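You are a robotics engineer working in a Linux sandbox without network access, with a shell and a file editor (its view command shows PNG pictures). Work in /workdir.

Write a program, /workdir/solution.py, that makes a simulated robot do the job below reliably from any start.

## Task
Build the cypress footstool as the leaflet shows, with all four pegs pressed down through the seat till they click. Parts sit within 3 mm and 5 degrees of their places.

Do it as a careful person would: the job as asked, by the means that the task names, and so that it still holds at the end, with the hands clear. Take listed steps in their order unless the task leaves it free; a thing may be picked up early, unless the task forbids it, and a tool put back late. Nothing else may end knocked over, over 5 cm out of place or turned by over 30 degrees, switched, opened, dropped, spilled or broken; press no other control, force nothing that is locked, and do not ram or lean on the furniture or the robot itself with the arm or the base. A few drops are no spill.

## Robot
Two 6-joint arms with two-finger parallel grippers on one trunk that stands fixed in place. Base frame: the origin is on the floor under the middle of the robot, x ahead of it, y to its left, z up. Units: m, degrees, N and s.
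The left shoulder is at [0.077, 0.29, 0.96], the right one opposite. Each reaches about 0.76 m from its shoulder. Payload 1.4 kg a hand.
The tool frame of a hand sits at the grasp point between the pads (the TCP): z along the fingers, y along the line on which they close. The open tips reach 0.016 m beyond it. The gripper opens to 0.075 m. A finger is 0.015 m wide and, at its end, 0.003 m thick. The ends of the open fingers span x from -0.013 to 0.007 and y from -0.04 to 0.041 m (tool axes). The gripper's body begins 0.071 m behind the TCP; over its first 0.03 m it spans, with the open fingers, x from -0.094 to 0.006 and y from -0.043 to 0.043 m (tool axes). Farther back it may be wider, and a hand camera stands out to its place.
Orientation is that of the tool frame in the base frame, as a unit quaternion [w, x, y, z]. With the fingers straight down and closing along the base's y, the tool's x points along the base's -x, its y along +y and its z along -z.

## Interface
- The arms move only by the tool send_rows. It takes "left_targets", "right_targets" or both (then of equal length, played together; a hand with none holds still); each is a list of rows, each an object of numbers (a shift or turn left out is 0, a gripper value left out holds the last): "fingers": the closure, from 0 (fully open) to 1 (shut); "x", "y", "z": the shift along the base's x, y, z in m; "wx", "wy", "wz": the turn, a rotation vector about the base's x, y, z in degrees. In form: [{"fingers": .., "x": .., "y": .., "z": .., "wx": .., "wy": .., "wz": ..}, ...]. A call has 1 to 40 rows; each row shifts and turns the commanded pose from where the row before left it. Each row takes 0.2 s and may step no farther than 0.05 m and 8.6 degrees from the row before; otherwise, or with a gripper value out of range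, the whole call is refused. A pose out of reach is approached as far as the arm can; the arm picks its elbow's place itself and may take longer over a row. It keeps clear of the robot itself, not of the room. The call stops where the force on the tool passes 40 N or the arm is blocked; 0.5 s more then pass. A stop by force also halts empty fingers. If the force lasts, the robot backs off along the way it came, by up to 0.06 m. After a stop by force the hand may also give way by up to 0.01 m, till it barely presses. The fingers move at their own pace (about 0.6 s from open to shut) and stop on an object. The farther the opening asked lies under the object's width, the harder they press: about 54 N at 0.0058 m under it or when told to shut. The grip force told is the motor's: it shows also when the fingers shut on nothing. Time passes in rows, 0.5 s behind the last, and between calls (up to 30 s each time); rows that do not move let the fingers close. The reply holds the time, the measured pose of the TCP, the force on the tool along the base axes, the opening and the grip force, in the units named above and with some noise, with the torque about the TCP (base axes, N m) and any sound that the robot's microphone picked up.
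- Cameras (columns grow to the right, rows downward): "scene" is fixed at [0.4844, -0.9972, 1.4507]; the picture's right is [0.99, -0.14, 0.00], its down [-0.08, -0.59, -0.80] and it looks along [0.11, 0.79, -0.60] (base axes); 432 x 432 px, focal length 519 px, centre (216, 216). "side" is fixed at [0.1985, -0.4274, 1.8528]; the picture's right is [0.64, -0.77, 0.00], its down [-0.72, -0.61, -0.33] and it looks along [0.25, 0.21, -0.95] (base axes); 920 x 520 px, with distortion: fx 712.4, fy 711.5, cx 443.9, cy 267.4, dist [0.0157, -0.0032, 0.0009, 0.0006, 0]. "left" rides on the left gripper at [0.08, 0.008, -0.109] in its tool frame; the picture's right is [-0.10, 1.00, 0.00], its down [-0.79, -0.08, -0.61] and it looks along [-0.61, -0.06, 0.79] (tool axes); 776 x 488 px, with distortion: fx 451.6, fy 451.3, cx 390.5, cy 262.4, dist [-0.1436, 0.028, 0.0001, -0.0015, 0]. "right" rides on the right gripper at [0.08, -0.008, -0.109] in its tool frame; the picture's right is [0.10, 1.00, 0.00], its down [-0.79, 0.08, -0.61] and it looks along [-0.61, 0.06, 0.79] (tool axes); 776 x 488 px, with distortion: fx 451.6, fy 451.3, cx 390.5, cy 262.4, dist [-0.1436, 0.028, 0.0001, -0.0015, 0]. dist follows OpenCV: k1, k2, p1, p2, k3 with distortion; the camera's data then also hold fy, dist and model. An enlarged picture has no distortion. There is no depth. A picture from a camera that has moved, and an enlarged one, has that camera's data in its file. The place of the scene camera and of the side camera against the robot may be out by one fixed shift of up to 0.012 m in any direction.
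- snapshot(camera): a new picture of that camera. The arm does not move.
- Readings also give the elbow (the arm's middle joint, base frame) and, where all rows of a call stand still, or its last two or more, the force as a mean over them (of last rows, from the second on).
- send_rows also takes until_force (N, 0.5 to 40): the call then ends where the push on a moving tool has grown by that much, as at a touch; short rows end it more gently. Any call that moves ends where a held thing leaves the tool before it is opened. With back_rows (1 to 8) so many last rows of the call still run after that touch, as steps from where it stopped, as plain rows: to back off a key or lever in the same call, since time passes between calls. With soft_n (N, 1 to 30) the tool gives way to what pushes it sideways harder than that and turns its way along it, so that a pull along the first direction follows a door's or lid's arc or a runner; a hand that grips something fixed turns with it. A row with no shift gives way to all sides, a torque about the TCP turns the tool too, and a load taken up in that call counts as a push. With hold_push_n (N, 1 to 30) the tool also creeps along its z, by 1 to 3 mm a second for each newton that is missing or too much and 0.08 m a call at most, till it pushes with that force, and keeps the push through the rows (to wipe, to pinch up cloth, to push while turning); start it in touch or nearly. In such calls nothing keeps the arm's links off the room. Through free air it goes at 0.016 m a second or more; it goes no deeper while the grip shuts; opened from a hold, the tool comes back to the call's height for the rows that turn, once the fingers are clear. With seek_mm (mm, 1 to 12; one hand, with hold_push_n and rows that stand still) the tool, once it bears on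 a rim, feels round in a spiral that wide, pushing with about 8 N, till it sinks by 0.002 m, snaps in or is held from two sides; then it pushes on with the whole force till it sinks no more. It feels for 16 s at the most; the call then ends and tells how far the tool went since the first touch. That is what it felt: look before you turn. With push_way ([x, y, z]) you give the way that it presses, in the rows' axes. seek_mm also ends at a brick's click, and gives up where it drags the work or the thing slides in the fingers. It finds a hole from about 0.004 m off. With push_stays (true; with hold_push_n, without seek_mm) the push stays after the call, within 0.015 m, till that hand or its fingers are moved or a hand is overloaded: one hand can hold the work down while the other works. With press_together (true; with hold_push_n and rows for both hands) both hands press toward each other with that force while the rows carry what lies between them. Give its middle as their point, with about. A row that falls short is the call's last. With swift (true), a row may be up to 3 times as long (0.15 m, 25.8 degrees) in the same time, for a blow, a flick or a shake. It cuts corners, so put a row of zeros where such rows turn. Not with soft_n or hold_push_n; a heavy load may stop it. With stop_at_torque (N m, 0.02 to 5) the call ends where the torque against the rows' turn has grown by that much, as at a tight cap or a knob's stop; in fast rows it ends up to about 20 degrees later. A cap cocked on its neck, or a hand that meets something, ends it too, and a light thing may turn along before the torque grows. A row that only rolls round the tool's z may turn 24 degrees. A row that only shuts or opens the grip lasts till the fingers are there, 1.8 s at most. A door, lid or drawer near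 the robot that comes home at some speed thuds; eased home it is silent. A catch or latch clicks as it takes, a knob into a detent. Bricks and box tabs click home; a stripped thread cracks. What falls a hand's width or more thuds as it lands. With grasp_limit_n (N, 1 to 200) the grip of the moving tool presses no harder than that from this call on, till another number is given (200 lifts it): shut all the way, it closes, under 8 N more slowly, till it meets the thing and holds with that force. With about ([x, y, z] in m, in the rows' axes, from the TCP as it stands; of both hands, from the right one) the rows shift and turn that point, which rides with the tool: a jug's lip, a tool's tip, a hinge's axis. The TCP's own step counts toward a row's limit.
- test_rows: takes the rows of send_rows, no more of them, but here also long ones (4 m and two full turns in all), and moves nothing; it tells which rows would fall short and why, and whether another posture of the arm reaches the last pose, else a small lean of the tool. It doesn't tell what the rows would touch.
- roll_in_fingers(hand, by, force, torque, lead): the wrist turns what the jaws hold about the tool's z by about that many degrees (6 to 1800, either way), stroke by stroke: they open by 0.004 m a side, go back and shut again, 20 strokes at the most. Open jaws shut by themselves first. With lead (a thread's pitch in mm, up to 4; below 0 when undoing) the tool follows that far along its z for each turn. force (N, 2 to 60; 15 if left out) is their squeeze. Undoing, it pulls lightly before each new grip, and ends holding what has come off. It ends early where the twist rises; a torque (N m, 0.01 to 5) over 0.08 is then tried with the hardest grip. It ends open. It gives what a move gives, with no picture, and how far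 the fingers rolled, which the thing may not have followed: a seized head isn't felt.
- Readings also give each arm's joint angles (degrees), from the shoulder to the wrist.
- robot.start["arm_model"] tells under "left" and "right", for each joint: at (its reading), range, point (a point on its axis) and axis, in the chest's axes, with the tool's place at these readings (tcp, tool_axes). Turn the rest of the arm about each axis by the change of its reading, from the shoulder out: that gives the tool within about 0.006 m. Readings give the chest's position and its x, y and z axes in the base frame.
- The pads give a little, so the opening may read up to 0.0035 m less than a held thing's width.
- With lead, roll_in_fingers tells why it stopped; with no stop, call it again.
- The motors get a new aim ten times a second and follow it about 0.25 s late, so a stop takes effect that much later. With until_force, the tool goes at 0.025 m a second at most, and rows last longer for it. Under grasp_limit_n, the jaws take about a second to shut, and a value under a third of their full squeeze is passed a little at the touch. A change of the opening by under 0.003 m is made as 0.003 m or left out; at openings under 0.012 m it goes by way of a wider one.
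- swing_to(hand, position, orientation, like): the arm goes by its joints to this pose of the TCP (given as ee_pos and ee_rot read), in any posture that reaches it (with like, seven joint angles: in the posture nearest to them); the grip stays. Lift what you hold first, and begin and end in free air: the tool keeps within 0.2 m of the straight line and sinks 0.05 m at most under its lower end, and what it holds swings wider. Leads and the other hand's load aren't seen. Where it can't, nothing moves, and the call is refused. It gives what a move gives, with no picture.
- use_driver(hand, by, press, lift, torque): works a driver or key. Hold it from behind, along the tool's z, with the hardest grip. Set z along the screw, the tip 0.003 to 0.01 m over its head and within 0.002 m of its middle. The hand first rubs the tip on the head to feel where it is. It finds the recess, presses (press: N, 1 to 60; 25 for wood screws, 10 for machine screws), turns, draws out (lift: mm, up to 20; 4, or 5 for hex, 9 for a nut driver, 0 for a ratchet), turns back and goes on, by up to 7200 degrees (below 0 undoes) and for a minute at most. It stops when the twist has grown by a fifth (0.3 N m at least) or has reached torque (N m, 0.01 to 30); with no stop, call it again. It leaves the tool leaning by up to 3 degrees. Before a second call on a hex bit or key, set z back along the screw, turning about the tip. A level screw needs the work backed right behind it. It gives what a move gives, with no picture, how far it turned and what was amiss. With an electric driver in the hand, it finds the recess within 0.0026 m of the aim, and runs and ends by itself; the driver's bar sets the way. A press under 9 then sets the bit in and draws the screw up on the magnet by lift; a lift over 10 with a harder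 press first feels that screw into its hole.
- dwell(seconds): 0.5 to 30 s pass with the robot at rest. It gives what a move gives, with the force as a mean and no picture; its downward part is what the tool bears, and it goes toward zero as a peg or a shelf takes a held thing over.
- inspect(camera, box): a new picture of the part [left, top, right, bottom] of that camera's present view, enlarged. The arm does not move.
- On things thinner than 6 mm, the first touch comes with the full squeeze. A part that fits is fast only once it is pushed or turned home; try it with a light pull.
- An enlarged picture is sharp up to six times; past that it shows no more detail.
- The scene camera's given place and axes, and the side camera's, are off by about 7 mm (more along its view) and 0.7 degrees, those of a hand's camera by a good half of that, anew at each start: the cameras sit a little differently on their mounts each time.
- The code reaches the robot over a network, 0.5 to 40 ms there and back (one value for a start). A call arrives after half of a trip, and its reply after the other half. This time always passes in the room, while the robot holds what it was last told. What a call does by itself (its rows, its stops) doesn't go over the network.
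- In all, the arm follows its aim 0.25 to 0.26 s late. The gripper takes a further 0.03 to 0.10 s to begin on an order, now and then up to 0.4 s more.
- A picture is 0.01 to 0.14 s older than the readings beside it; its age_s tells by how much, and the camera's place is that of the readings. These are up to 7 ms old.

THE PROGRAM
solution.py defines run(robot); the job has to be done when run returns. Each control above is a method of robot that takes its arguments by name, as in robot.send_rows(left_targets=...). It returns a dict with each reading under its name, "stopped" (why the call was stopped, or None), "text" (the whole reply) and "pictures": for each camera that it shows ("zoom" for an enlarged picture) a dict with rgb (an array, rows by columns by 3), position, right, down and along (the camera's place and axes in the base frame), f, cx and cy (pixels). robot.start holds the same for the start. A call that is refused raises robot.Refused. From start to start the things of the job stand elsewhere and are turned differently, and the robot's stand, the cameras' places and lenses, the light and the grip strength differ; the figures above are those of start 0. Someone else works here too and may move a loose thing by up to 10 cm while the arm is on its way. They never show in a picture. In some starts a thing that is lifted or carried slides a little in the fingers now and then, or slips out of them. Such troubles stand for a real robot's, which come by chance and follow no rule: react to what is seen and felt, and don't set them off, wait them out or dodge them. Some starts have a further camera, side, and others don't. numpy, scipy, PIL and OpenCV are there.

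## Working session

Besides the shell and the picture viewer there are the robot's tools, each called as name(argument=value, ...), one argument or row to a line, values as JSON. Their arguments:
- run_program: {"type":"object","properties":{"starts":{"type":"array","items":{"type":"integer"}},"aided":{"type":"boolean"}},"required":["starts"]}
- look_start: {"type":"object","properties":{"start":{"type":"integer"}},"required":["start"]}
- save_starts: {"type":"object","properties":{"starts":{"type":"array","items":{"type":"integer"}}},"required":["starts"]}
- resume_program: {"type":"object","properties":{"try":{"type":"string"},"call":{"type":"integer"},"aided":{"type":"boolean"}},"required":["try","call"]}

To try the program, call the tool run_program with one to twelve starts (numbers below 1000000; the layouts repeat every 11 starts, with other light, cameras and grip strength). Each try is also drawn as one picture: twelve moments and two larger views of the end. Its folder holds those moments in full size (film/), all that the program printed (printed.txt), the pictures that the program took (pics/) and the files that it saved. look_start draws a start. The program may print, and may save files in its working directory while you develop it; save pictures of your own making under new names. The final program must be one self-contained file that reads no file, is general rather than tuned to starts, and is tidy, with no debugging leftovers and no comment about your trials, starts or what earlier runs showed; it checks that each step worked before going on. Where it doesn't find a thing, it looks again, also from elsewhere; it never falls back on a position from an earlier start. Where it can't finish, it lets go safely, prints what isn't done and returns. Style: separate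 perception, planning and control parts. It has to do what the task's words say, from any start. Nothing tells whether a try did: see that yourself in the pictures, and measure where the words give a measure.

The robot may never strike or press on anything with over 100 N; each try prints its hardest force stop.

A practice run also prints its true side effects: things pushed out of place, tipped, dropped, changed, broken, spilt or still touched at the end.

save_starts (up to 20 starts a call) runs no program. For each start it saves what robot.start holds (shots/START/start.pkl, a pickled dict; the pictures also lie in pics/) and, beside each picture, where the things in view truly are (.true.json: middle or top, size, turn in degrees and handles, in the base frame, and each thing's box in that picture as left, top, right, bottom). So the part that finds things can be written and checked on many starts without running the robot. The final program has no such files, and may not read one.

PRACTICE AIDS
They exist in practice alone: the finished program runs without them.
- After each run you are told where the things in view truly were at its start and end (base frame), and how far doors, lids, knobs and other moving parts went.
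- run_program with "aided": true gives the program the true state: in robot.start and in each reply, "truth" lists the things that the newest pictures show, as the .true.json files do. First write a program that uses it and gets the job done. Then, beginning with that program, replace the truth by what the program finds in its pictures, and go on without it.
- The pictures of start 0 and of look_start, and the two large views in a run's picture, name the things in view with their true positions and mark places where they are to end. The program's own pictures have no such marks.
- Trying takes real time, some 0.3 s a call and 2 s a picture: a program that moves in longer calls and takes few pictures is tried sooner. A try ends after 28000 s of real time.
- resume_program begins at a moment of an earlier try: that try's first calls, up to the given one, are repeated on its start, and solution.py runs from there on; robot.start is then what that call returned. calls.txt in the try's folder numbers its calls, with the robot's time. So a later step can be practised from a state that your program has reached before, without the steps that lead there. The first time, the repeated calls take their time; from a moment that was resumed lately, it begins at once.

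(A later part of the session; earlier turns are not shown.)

View /workdir/view/m1.png

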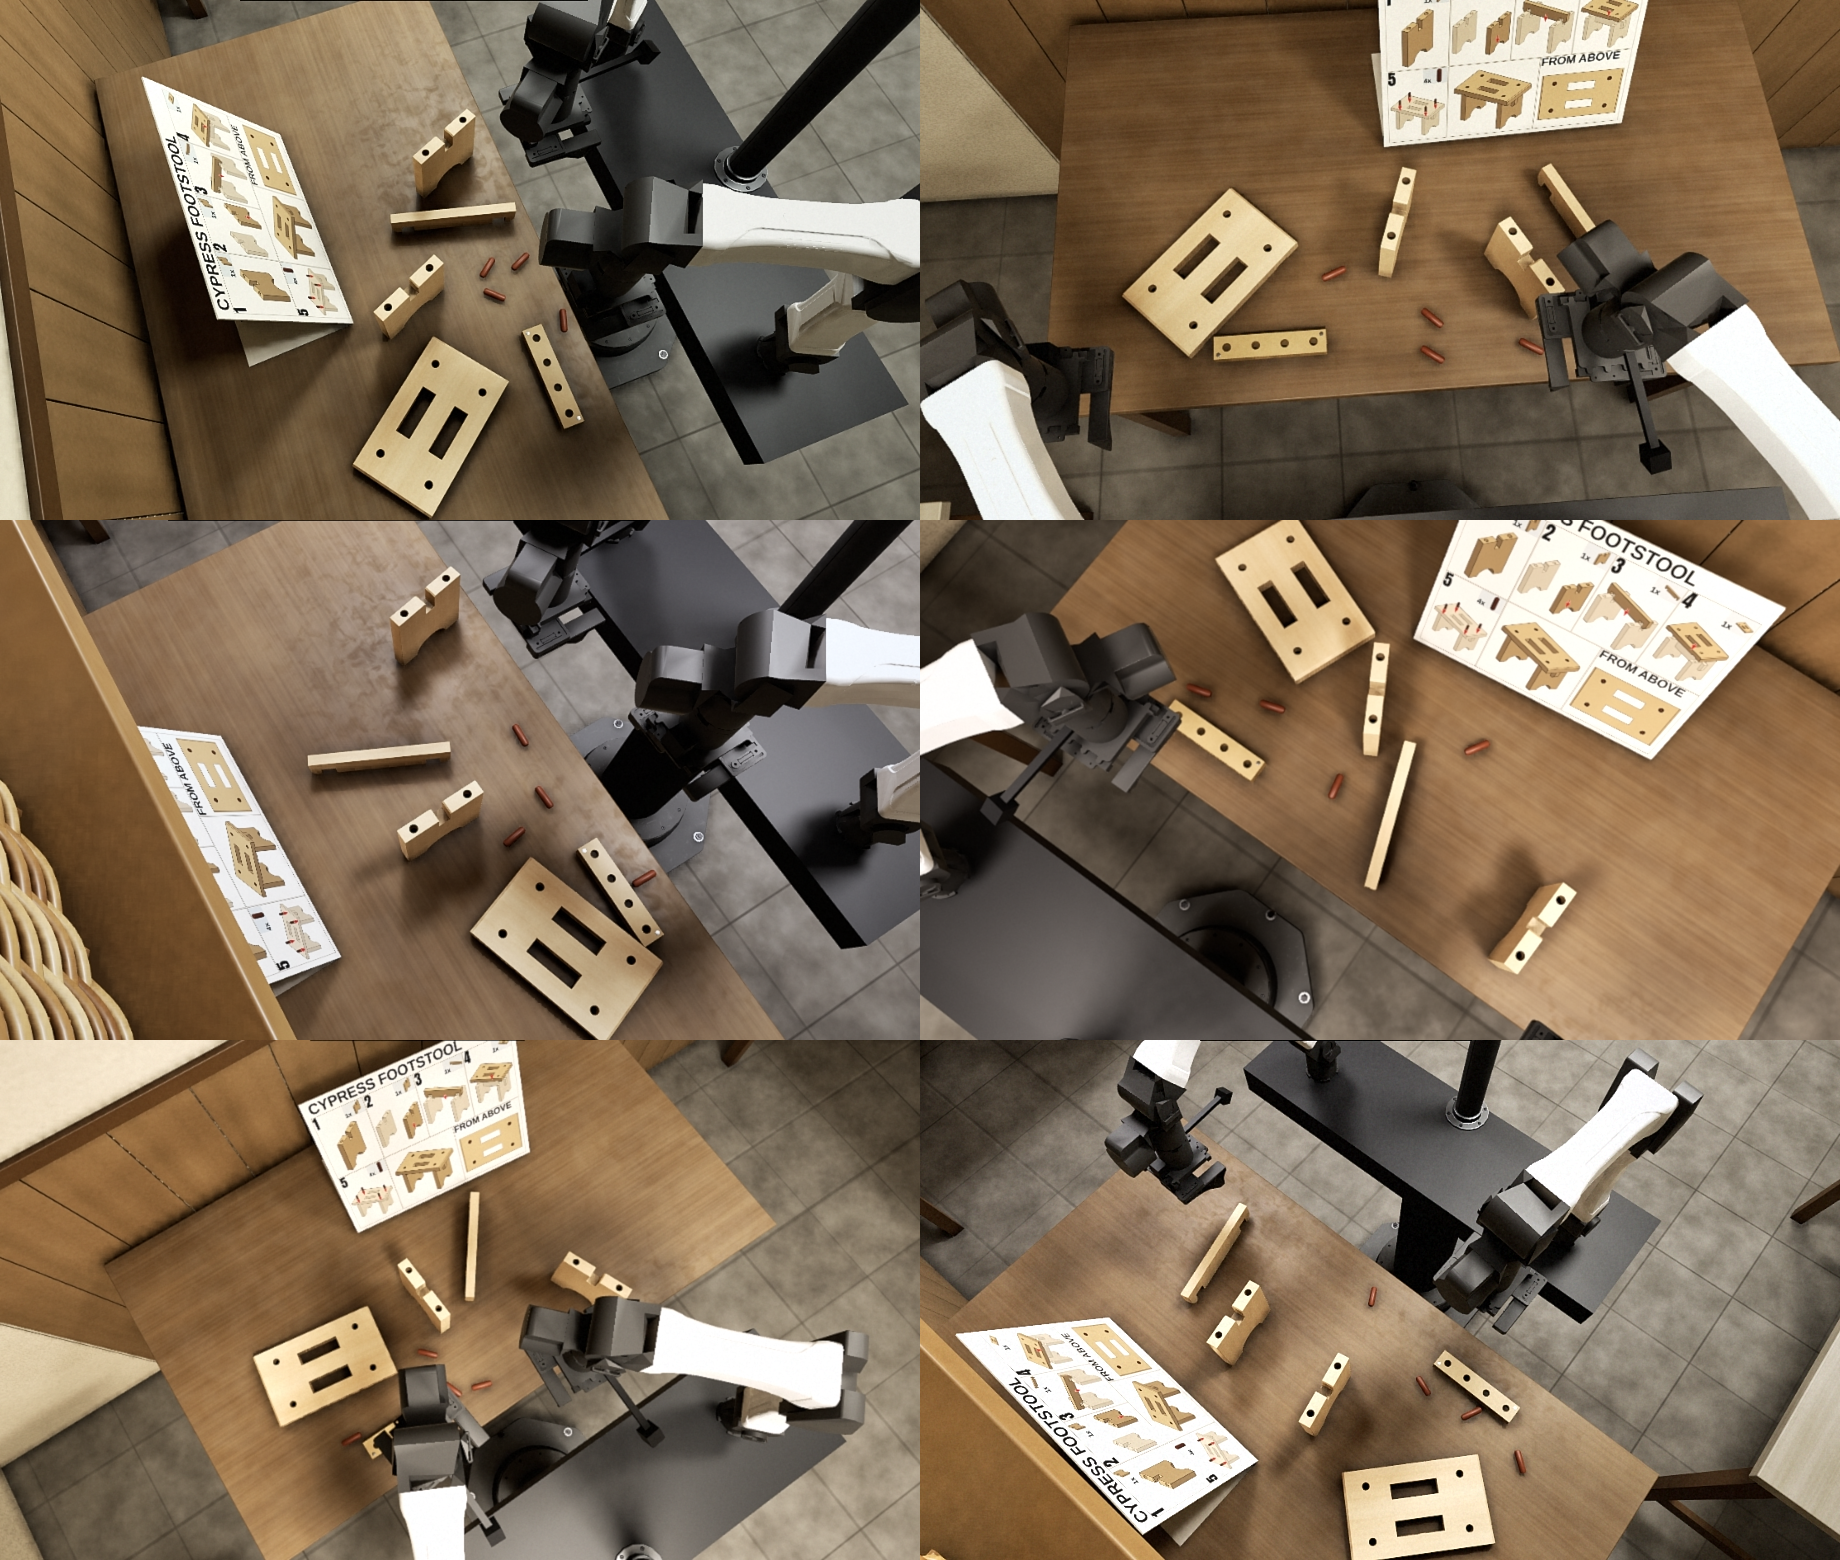

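View /workdir/view/m2.png

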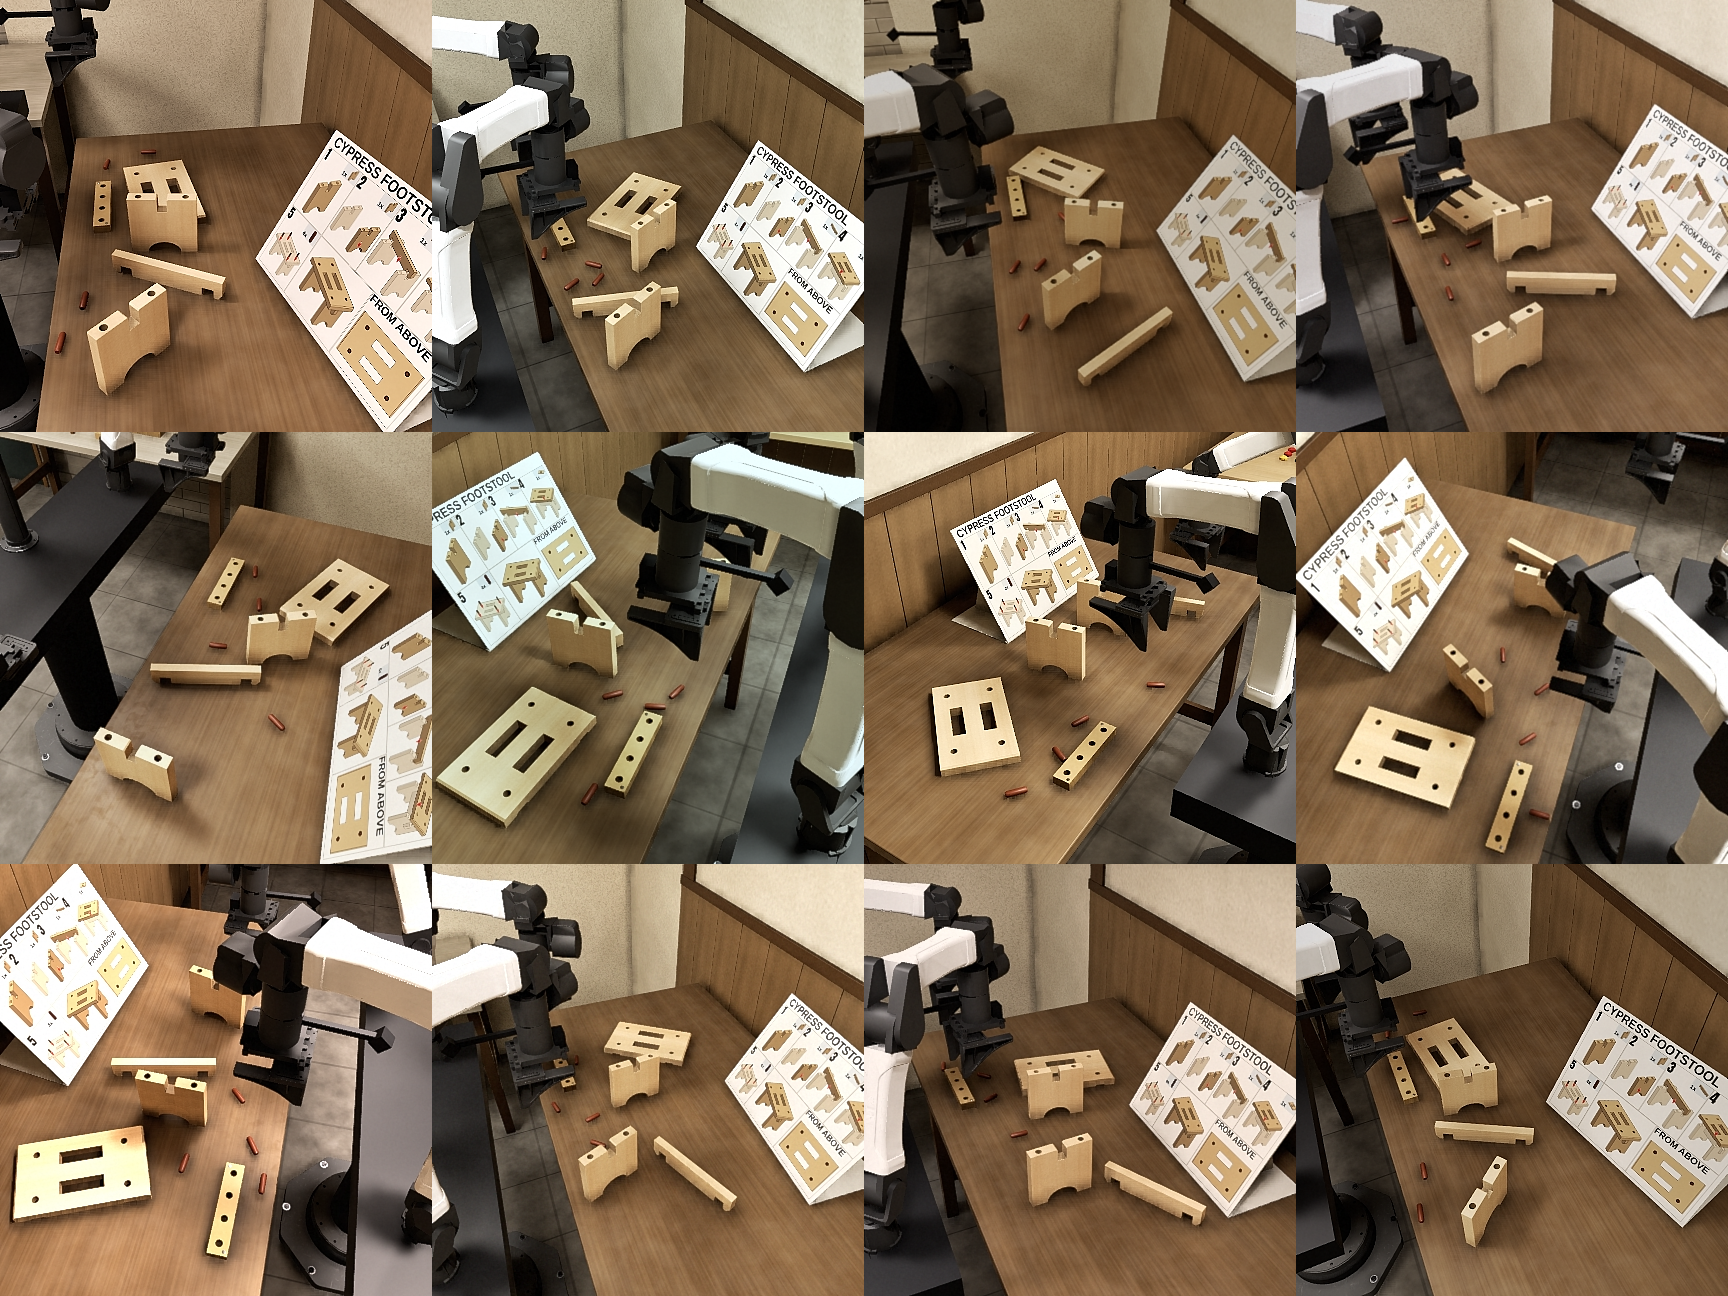

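```bash
cd /workdir; cat > solution.py <<'EOF'
import numpy as np, cv2, pickle, time, os, sys
def run(robot):
    print(os.getcwd(), sys.version, [a for a in dir(robot) if not a.startswith('_')])
    print(robot.start.get('truth'))
    out={}
    for name,cam,box in [('leaf','side',[540,30,920,310]),('leaf1','side',[570,60,740,190]),('leaf2','side',[690,100,900,230]),('leaf3','side',[540,130,730,270]),('seat','side',[265,105,465,305]),('leg','side',[400,180,500,290]),('rail','scene',[100,230,240,320]),('leg2','scene',[70,270,200,400]),('leg1','scene',[110,180,220,260]),('rack','left',[110,80,350,200]),('peg','left',[410,90,490,160]),('legr','right',[320,190,480,395])]:
        r=robot.inspect(camera=cam,box=box)
        p=r['pictures']['zoom']
        print(name,{k:(v.shape if k=='rgb' else v) for k,v in p.items()}, r['clock'] if 'clock' in r else None)
        out[name]=p
    print(r['text'])
    print({k:v for k,v in r.items() if k not in('pictures','text')})
    pickle.dump(out,open('zooms.pkl','wb'))
EOF
```

```text
(no output)
```

run_program(
  starts=[0],
  aided=true,
)

```text
start 0: the program ran to its end; ended at 1 s after 12 calls; force stops 0; side effects: none; picture: runs/002_start0/film.png
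truly, at the start (base frame, m): footstool leg middle [0.507, -0.158, 0.806], turned -99.0 degrees; footstool leg middle [0.439, -0.446, 0.806], turned -51.0 degrees; footstool rail middle [0.505, -0.261, 0.762], turned -29.0 degrees; footstool seat middle [0.512, 0.029, 0.751], turned 97.0 degrees; cherry peg middle [0.489, 0.239, 0.746], turned -110.0 degrees; cherry peg middle [0.348, -0.292, 0.746], turned 176.0 degrees; cherry peg middle [0.38, 0.189, 0.746], turned -16.0 degrees; cherry peg middle [0.313, -0.385, 0.746], turned -15.0 degrees
truly, at the end (base frame, m): footstool leg middle [0.507, -0.158, 0.806], turned -99.0 degrees; footstool leg middle [0.439, -0.446, 0.806], turned -51.0 degrees; footstool rail middle [0.505, -0.261, 0.762], turned -29.0 degrees; footstool seat middle [0.512, 0.029, 0.751], turned 97.0 degrees; cherry peg middle [0.489, 0.239, 0.746], turned -110.0 degrees; cherry peg middle [0.348, -0.292, 0.746], turned 176.0 degrees; cherry peg middle [0.38, 0.189, 0.746], turned -16.0 degrees; cherry peg middle [0.313, -0.385, 0.746], turned -15.0 degrees
, -0.5939, -0.8001]), 'along': array([ 0.1123,  0.7922, -0.5999]), 'f': 1725.6, 'cx': 485.2, 'cy': -179.4, 'age_s': 0.12, 'rgb': (432, 432, 3)} None
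leg1 {'position': array([ 0.4844, -0.9972,  1.4507]), 'right': array([ 0.9901, -0.1403,  0.    ]), 'down': array([-0.0842, -0.5939, -0.8001]), 'along': array([ 0.1123,  0.7922, -0.5999]), 'f': 2039.4, 'cx': 416.3, 'cy': 200.3, 'age_s': 0.127, 'rgb': (432, 432, 3)} None
rack {'position': array([0.2253, 0.1427, 1.1267]), 'right': array([ 0.0982,  0.9952, -0.0029]), 'down': array([ 0.7874, -0.0758,  0.6118]), 'along': array([ 0.6086, -0.0624, -0.791 ]), 'f': 1330.1, 'cx': 895.7, 'cy': 627.8, 'age_s': 0.109, 'rgb': (487, 776, 3)} None
peg {'position': array([0.2253, 0.1427, 1.1267]), 'right': array([ 0.0982,  0.9952, -0.0029]), 'down': array([ 0.7874, -0.0758,  0.6118]), 'along': array([ 0.6086, -0.0624, -0.791 ]), 'f': 2957.0, 'cx': -12.5, 'cy': 1163.5, 'age_s': 0.103, 'rgb': (487, 776, 3)} None
legr {'position': array([ 0.1673, -0.4791,  1.1253]), 'right': array([-0.0943,  0.9955, -0.0091]), 'down': array([0.789 , 0.0804, 0.6092]), 'along': array([ 0.6072,  0.0502, -0.7929]), 'f': 1056.3, 'cx': 364.8, 'cy': 171.1, 'age_s': 0.105, 'rgb': (487, 776, 3)} None
2.34 times; it has an f, cx and cy of its own
{'stopped': None, '2.34 times; it has an f, cx and cy of its own': '', 'truth': [{'name': 'footstool leg', 'centre': [0.507, -0.158, 0.806], 'size': [0.022, 0.135, 0.132], 'yaw': -99.0, 'tilt': 0, 'foot_top_z': [0.74, 0.872]}, {'name': 'footstool leg', 'centre': [0.439, -0.446, 0.806], 'size': [0.022, 0.135, 0.132], 'yaw': -51.0, 'tilt': 0, 'foot_top_z': [0.74, 0.872]}, {'name': 'footstool rail', 'centre': [0.505, -0.261, 0.762], 'size': [0.228, 0.018, 0.045], 'yaw': -29.0, 'tilt': 0, 'foot_top_z': [0.74, 0.785]}, {'name': 'footstool seat', 'centre': [0.512, 0.029, 0.751], 'size': [0.25, 0.15, 0.022], 'yaw': 97.0, 'tilt': 0, 'foot_top_z': [0.74, 0.762]}, {'name': 'cherry peg',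 'centre': [0.489, 0.239, 0.746], 'size': [0.012, 0.012, 0.04], 'yaw': -110.0, 'tilt': 90, 'foot_top_z': [0.74, 0.752]}, {'name': 'cherry peg', 'centre': [0.348, -0.292, 0.746], 'size': [0.012, 0.012, 0.04], 'yaw': 176.0, 'tilt': 90, 'foot_top_z': [0.74, 0.752]}, {'name': 'cherry peg', 'centre': [0.38, 0.189, 0.746], 'size': [0.012, 0.012, 0.04], 'yaw': -16.0, 'tilt': 90, 'foot_top_z': [0.74, 0.752]}, {'name': 'cherry peg', 'centre': [0.313, -0.385, 0.746], 'size': [0.012, 0.012, 0.04], 'yaw': -15.0, 'tilt': 90, 'foot_top_z': [0.74, 0.752]}]}
```

```bash
cd /workdir; ls -R runs | head -60; head -c 1500 runs/002_start0/printed.txt; cat runs/002_start0/calls.txt
```

```text
runs:
002_start0

runs/002_start0:
calls.txt
film
film.png
pics
printed.txt
solution.py
zooms.pkl

runs/002_start0/film:
00_0s.png
01_0s.png
02_0s.png
03_0s.png
04_0s.png
05_0s.png
06_1s.png
07_1s.png
08_1s.png
09_1s.png
10_1s.png
11_1s.png

runs/002_start0/pics:
000_left.json
000_left.png
000_right.json
000_right.png
000_scene.json
000_scene.png
000_side.json
000_side.png
001_zoom.json
001_zoom.png
002_zoom.json
002_zoom.png
003_zoom.json
003_zoom.png
004_zoom.json
004_zoom.png
005_zoom.json
005_zoom.png
006_zoom.json
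006_zoom.png
007_zoom.json
007_zoom.png
008_zoom.json
008_zoom.png
009_zoom.json
009_zoom.png
010_zoom.json
010_zoom.png
011_zoom.json
011_zoom.png
012_zoom.json
012_zoom.png
/workdir/runs/002_start0 3.13.15 (main, Aug  5 2026, 12:25:43) [GCC 15.3.0] ['Refused', 'start']
[{'name': 'footstool leg', 'centre': [0.507, -0.158, 0.806], 'size': [0.022, 0.135, 0.132], 'yaw': -99.0, 'tilt': 0, 'foot_top_z': [0.74, 0.872]}, {'name': 'footstool leg', 'centre': [0.439, -0.446, 0.806], 'size': [0.022, 0.135, 0.132], 'yaw': -51.0, 'tilt': 0, 'foot_top_z': [0.74, 0.872]}, {'name': 'footstool rail', 'centre': [0.505, -0.261, 0.762], 'size': [0.228, 0.018, 0.045], 'yaw': -29.0, 'tilt': 0, 'foot_top_z': [0.74, 0.785]}, {'name': 'footstool seat', 'centre': [0.512, 0.029, 0.751], 'size': [0.25, 0.15, 0.022], 'yaw': 97.0, 'tilt': 0, 'foot_top_z': [0.74, 0.762]}, {'name': 'cherry peg', 'centre': [0.489, 0.239, 0.746], 'size': [0.012, 0.012, 0.04], 'yaw': -110.0, 'tilt': 90, 'foot_top_z': [0.74, 0.752]}, {'name': 'cherry peg', 'centre': [0.348, -0.292, 0.746], 'size': [0.012, 0.012, 0.04], 'yaw': 176.0, 'tilt': 90, 'foot_top_z': [0.74, 0.752]}, {'name': 'cherry peg', 'centre': [0.38, 0.189, 0.746], 'size': [0.012, 0.012, 0.04], 'yaw': -16.0, 'tilt': 90, 'foot_top_z': [0.74, 0.752]}, {'name': 'cherry peg', 'centre': [0.313, -0.385, 0.746], 'size': [0.012, 0.012, 0.04], 'yaw': -15.0, 'tilt': 90, 'foot_top_z': [0.74, 0.752]}]
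leaf {'position': array([ 0.1985, -0.4274,  1.8528]), 'right': array([ 0.6422, -0.7665,  0.    ]), 'down': array([-0.7249, -0.6074, -0.325 ]), 'along': array([ 0.2491,  0.2087, -0.9457]), 'f': 1316.8, 'cx': 33.8, 'cy': 438.7, 'age_s': 0.11, 'rgb': (51 0.1 s inspect
2 0.2 s inspect
3 0.3 s inspect
4 0.3 s inspect
5 0.4 s inspect
6 0.5 s inspect
7 0.5 s inspect
8 0.6 s inspect
9 0.6 s inspect
10 0.7 s inspect
11 0.7 s inspect
12 0.8 s inspect
```

```bash
cd /workdir; python3 -c "
import cv2,numpy as np
P='runs/002_start0/pics/'
ims=[cv2.imread(P+f'{i:03d}_zoom.png') for i in range(1,13)]
print([i.shape for i in ims])
cv2.imwrite('view/m1.png',np.vstack([np.hstack(ims[0:2]),np.hstack(ims[2:4])]))
def pad(i,h=520,w=920):
    o=np.zeros((h,w,3),np.uint8); o[:i.shape[0],:i.shape[1]]=i; return o
cv2.imwrite('view/m2.png',np.vstack([np.hstack([pad(ims[4]),pad(ims[5])]),np.hstack([pad(np.hstack(ims[6:8])),pad(ims[9])]),np.hstack([pad(ims[10]),pad(ims[11])])]))
"
```

```text
[(518, 920, 3), (518, 920, 3), (518, 920, 3), (518, 920, 3), (518, 920, 3), (518, 920, 3), (432, 432, 3), (432, 432, 3), (432, 432, 3), (487, 776, 3), (487, 776, 3), (487, 776, 3)]
```

View /workdir/view/m1.png

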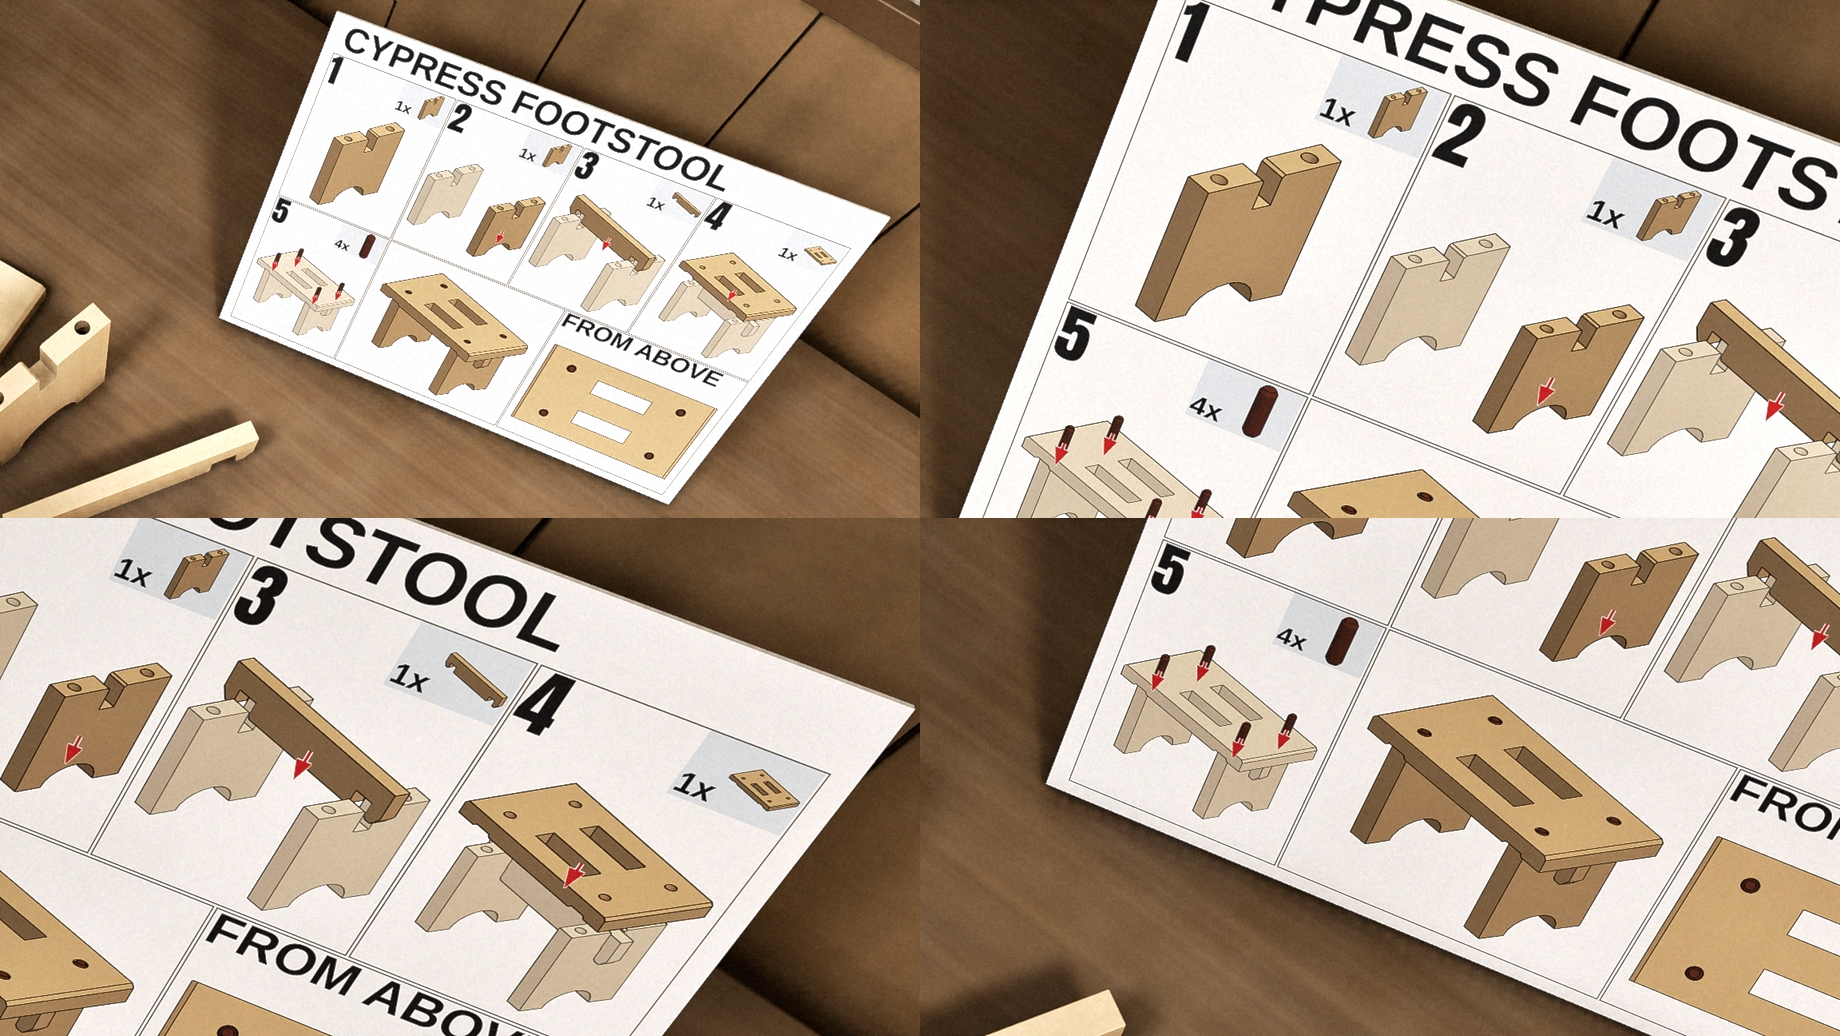

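View /workdir/view/m2.png

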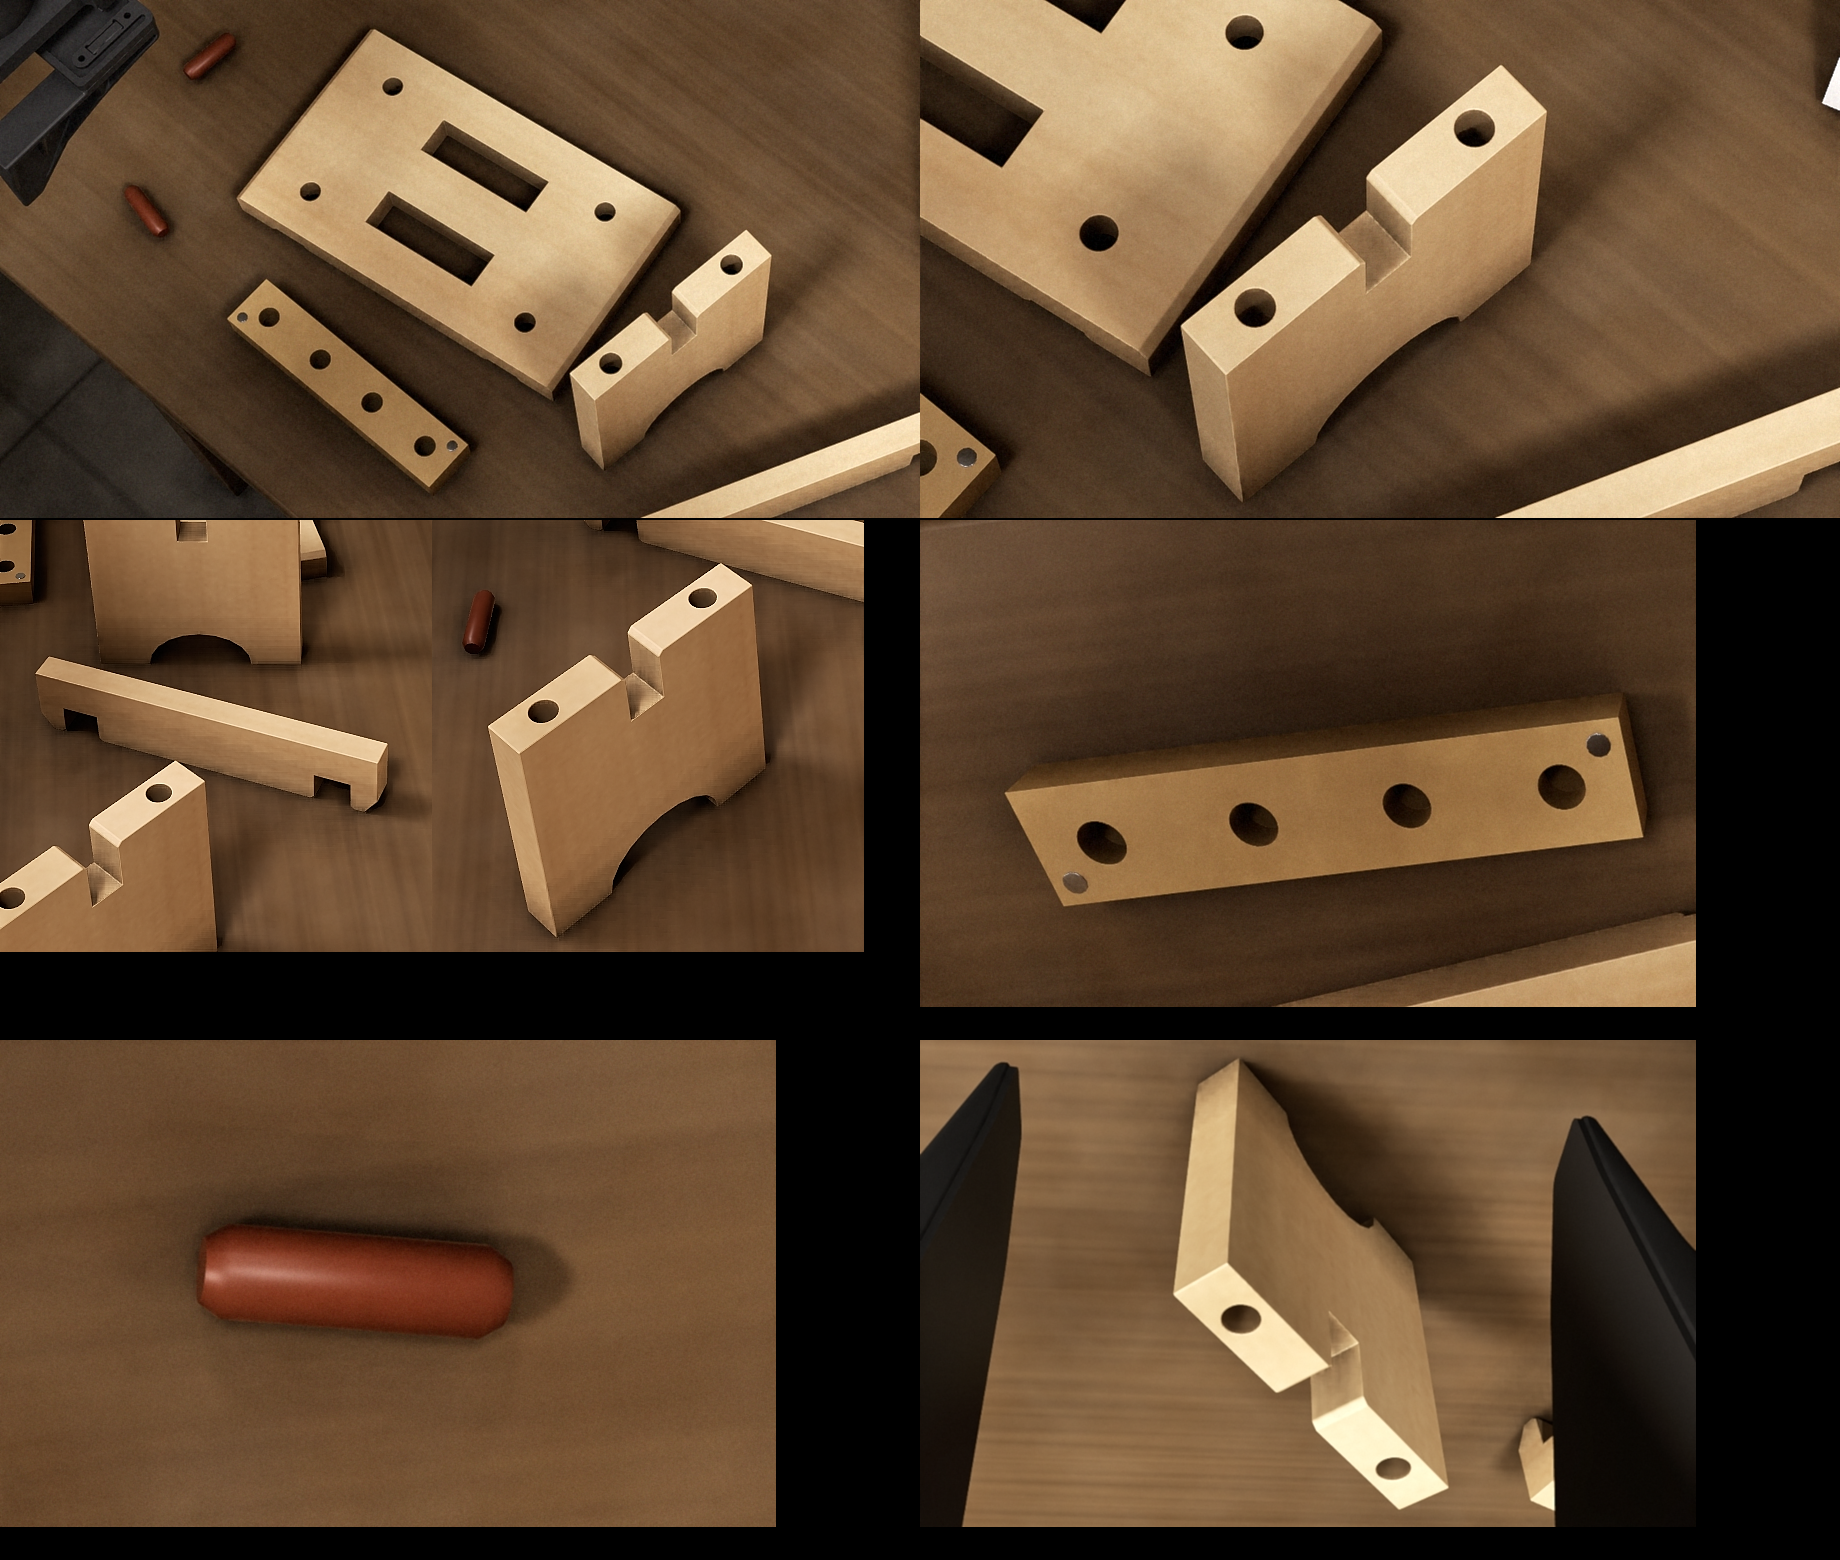

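View /workdir/runs/002_start0/film.png

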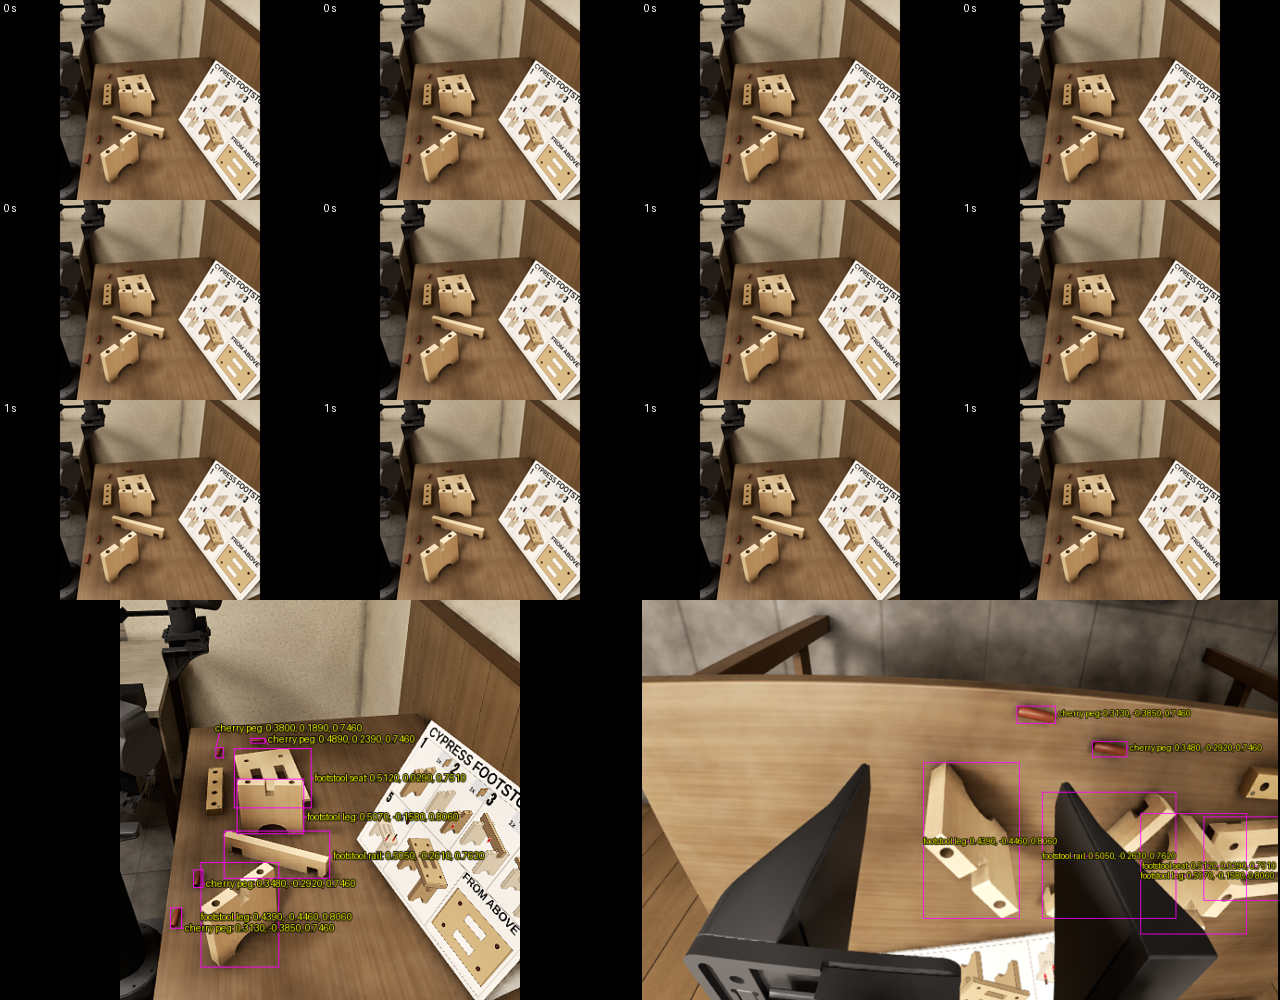

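```bash
cd /workdir; cat > dev/kin0.py <<'EOF'
import numpy as np, pickle
from scipy.spatial.transform import Rotation as Rot
np.set_printoptions(precision=4,suppress=True,linewidth=160)
for st in [0,6,16]:
  s=pickle.load(open(f'shots/{st}/start.pkl','rb'))
  for h in ['left','right']:
    m=s['arm_model'][h]
    idx=[0,1,3,4,5,6]
    at=np.array(m['at'])[idx]; P=np.array(m['point'])[idx]; A=np.array(m['axis'])[idx]
    def fk(q):
        T=np.eye(4); pts=[];ax=[]
        for i in range(6):
            pts.append(T[:3,:3]@P[i]+T[:3,3]); ax.append(T[:3,:3]@A[i])
            R=Rot.from_rotvec(A[i]/np.linalg.norm(A[i])*np.radians(q[i]-at[i])).as_matrix()
            E=np.eye(4);E[:3,:3]=R;E[:3,3]=P[i]-R@P[i]; T=T@E
        return np.array(pts),np.array(ax),T[:3,:3]@m['tcp']+T[:3,3],T[:3,:3]@np.array(m['tool_axes']).T
    pts,ax,t,R=fk([0,0,90,0,90,0])
    print(st,h,at);print(np.hstack([pts,ax]));print(t,R.ravel())
    p=s['pictures'][h]; q=s[h+'_ee_rot']; Rt=Rot.from_quat(q,scalar_first=True).as_matrix()
    print(' cam',Rt.T@(p['position']-np.array(s[h+'_ee_pos'])),Rt.T@p['right'],Rt.T@p['along'],p['f'],p['fy'],p['cx'],p['cy'],p['dist'])
EOF
python3 dev/kin0.py
```

```text
0 left [29.67 14.21 79.83 85.84 89.83 29.62]
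[[ 0.06    0.3    -0.0409  0.      0.     -1.    ]
 [ 0.08    0.3     0.     -0.      1.      0.    ]
 [ 0.08    0.3     0.264  -0.      1.     -0.    ]
 [ 0.325   0.2999  0.324  -0.      1.      0.    ]
 [ 0.399   0.3     0.3635 -0.0001 -0.      1.    ]
 [ 0.4343  0.3     0.324  -1.      0.     -0.0001]]
[0.5653 0.3    0.28  ] [ 0.0001  0.      1.     -0.0001  1.     -0.     -1.     -0.0001  0.0001]
 cam [ 0.0806  0.008  -0.1083] [-0.0979  0.9952 -0.0012] [-0.6087 -0.059   0.7912] 451.6 451.3 390.5 262.4 [-0.1436  0.028   0.0001 -0.0015  0.    ]
0 right [-36.22   3.74  92.43  83.57  90.51 -36.06]
[[ 0.06   -0.3    -0.0409  0.      0.      1.    ]
 [ 0.08   -0.2999  0.     -0.      1.      0.    ]
 [ 0.0801 -0.3     0.264  -0.      1.      0.    ]
 [ 0.325  -0.2999  0.3239 -0.      1.      0.    ]
 [ 0.399  -0.3     0.3634 -0.     -0.0001 -1.    ]
 [ 0.4343 -0.3     0.324   1.0001 -0.0001 -0.0001]]
[ 0.5653 -0.3     0.28  ] [ 0.      0.0001  1.0001  0.0001  1.     -0.0001 -1.      0.     -0.0001]
 cam [ 0.0805 -0.0087 -0.1086] [ 0.0972  0.9952 -0.001 ] [-0.6086  0.0601  0.7911] 451.6 451.3 390.5 262.4 [-0.1436  0.028   0.0001 -0.0015  0.    ]
6 left [ 6.47  1.09 94.84 84.06 90.07  6.38]
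[[ 0.06    0.3    -0.0409  0.      0.     -1.    ]
 [ 0.08    0.3    -0.     -0.0001  1.      0.    ]
 [ 0.0799  0.3     0.264  -0.0001  1.      0.    ]
 [ 0.3249  0.3     0.324  -0.0001  1.      0.    ]
 [ 0.399   0.3     0.3635 -0.0001 -0.      1.    ]
 [ 0.4343  0.3     0.324  -1.      0.     -0.0001]]
[0.5652 0.3    0.28  ] [ 0.0001  0.      1.     -0.0001  1.     -0.     -1.     -0.0001  0.0001]
 cam [ 0.0802  0.0086 -0.1082] [-0.0953  0.9955  0.0009] [-0.6087 -0.0591  0.7912] 451.6 451.3 390.5 262.4 [-0.1436  0.028   0.0001 -0.0015  0.    ]
6 right [-0.03 27.17 92.74 60.07 89.48 -0.15]
[[ 0.06   -0.3    -0.0409  0.      0.      1.    ]
 [ 0.08   -0.3     0.      0.0001  1.      0.    ]
 [ 0.08   -0.3     0.264   0.0001  1.     -0.    ]
 [ 0.325  -0.3     0.324   0.0001  1.     -0.    ]
 [ 0.399  -0.3     0.3635 -0.      0.     -1.    ]
 [ 0.4343 -0.3     0.324   1.     -0.0002 -0.0001]]
[ 0.5653 -0.3     0.28  ] [-0.0001  0.0002  1.      0.      1.     -0.0002 -1.      0.     -0.0001]
 cam [ 0.0813 -0.0069 -0.1085] [ 0.0994  0.995  -0.0013] [-0.6084  0.0619  0.7912] 451.6 451.3 390.5 262.4 [-0.1436  0.028   0.0001 -0.0015  0.    ]
16 left [ 27.82  11.56 143.08  31.84 116.74  -4.23]
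[[ 0.06    0.3    -0.0409  0.      0.     -1.    ]
 [ 0.08    0.2999  0.      0.      1.      0.    ]
 [ 0.08    0.3     0.2639  0.      1.      0.    ]
 [ 0.3249  0.3     0.324   0.      1.     -0.    ]
 [ 0.3989  0.3     0.3635  0.      0.      1.    ]
 [ 0.4342  0.3     0.324  -1.     -0.      0.0001]]
[0.5652 0.3    0.28  ] [-0.      0.      1.     -0.0001  1.      0.     -1.     -0.0001 -0.0001]
 cam [ 0.0799  0.0068 -0.1086] [-0.1    0.995 -0.   ] [-0.6087 -0.0611  0.7911] 451.6 451.3 390.5 262.4 [-0.1436  0.028   0.0001 -0.0015  0.    ]
16 right [41.97 13.42 80.83 85.63 89.74 41.78]
[[ 0.06   -0.3    -0.0409  0.      0.      1.    ]
 [ 0.08   -0.3    -0.      0.      1.      0.    ]
 [ 0.08   -0.2999  0.264   0.      1.     -0.    ]
 [ 0.325  -0.3     0.3239  0.      1.      0.    ]
 [ 0.399  -0.3     0.3634 -0.0001  0.     -1.    ]
 [ 0.4343 -0.3     0.324   1.      0.0001 -0.0001]]
[ 0.5653 -0.3     0.28  ] [-0.0001 -0.0001  1.     -0.      1.      0.0001 -1.      0.0001 -0.0001]
 cam [ 0.0809 -0.0092 -0.1078] [0.0964 0.9954 0.0009] [-0.6077  0.0582  0.792 ] 451.6 451.3 390.5 262.4 [-0.1436  0.028   0.0001 -0.0015  0.    ]
```

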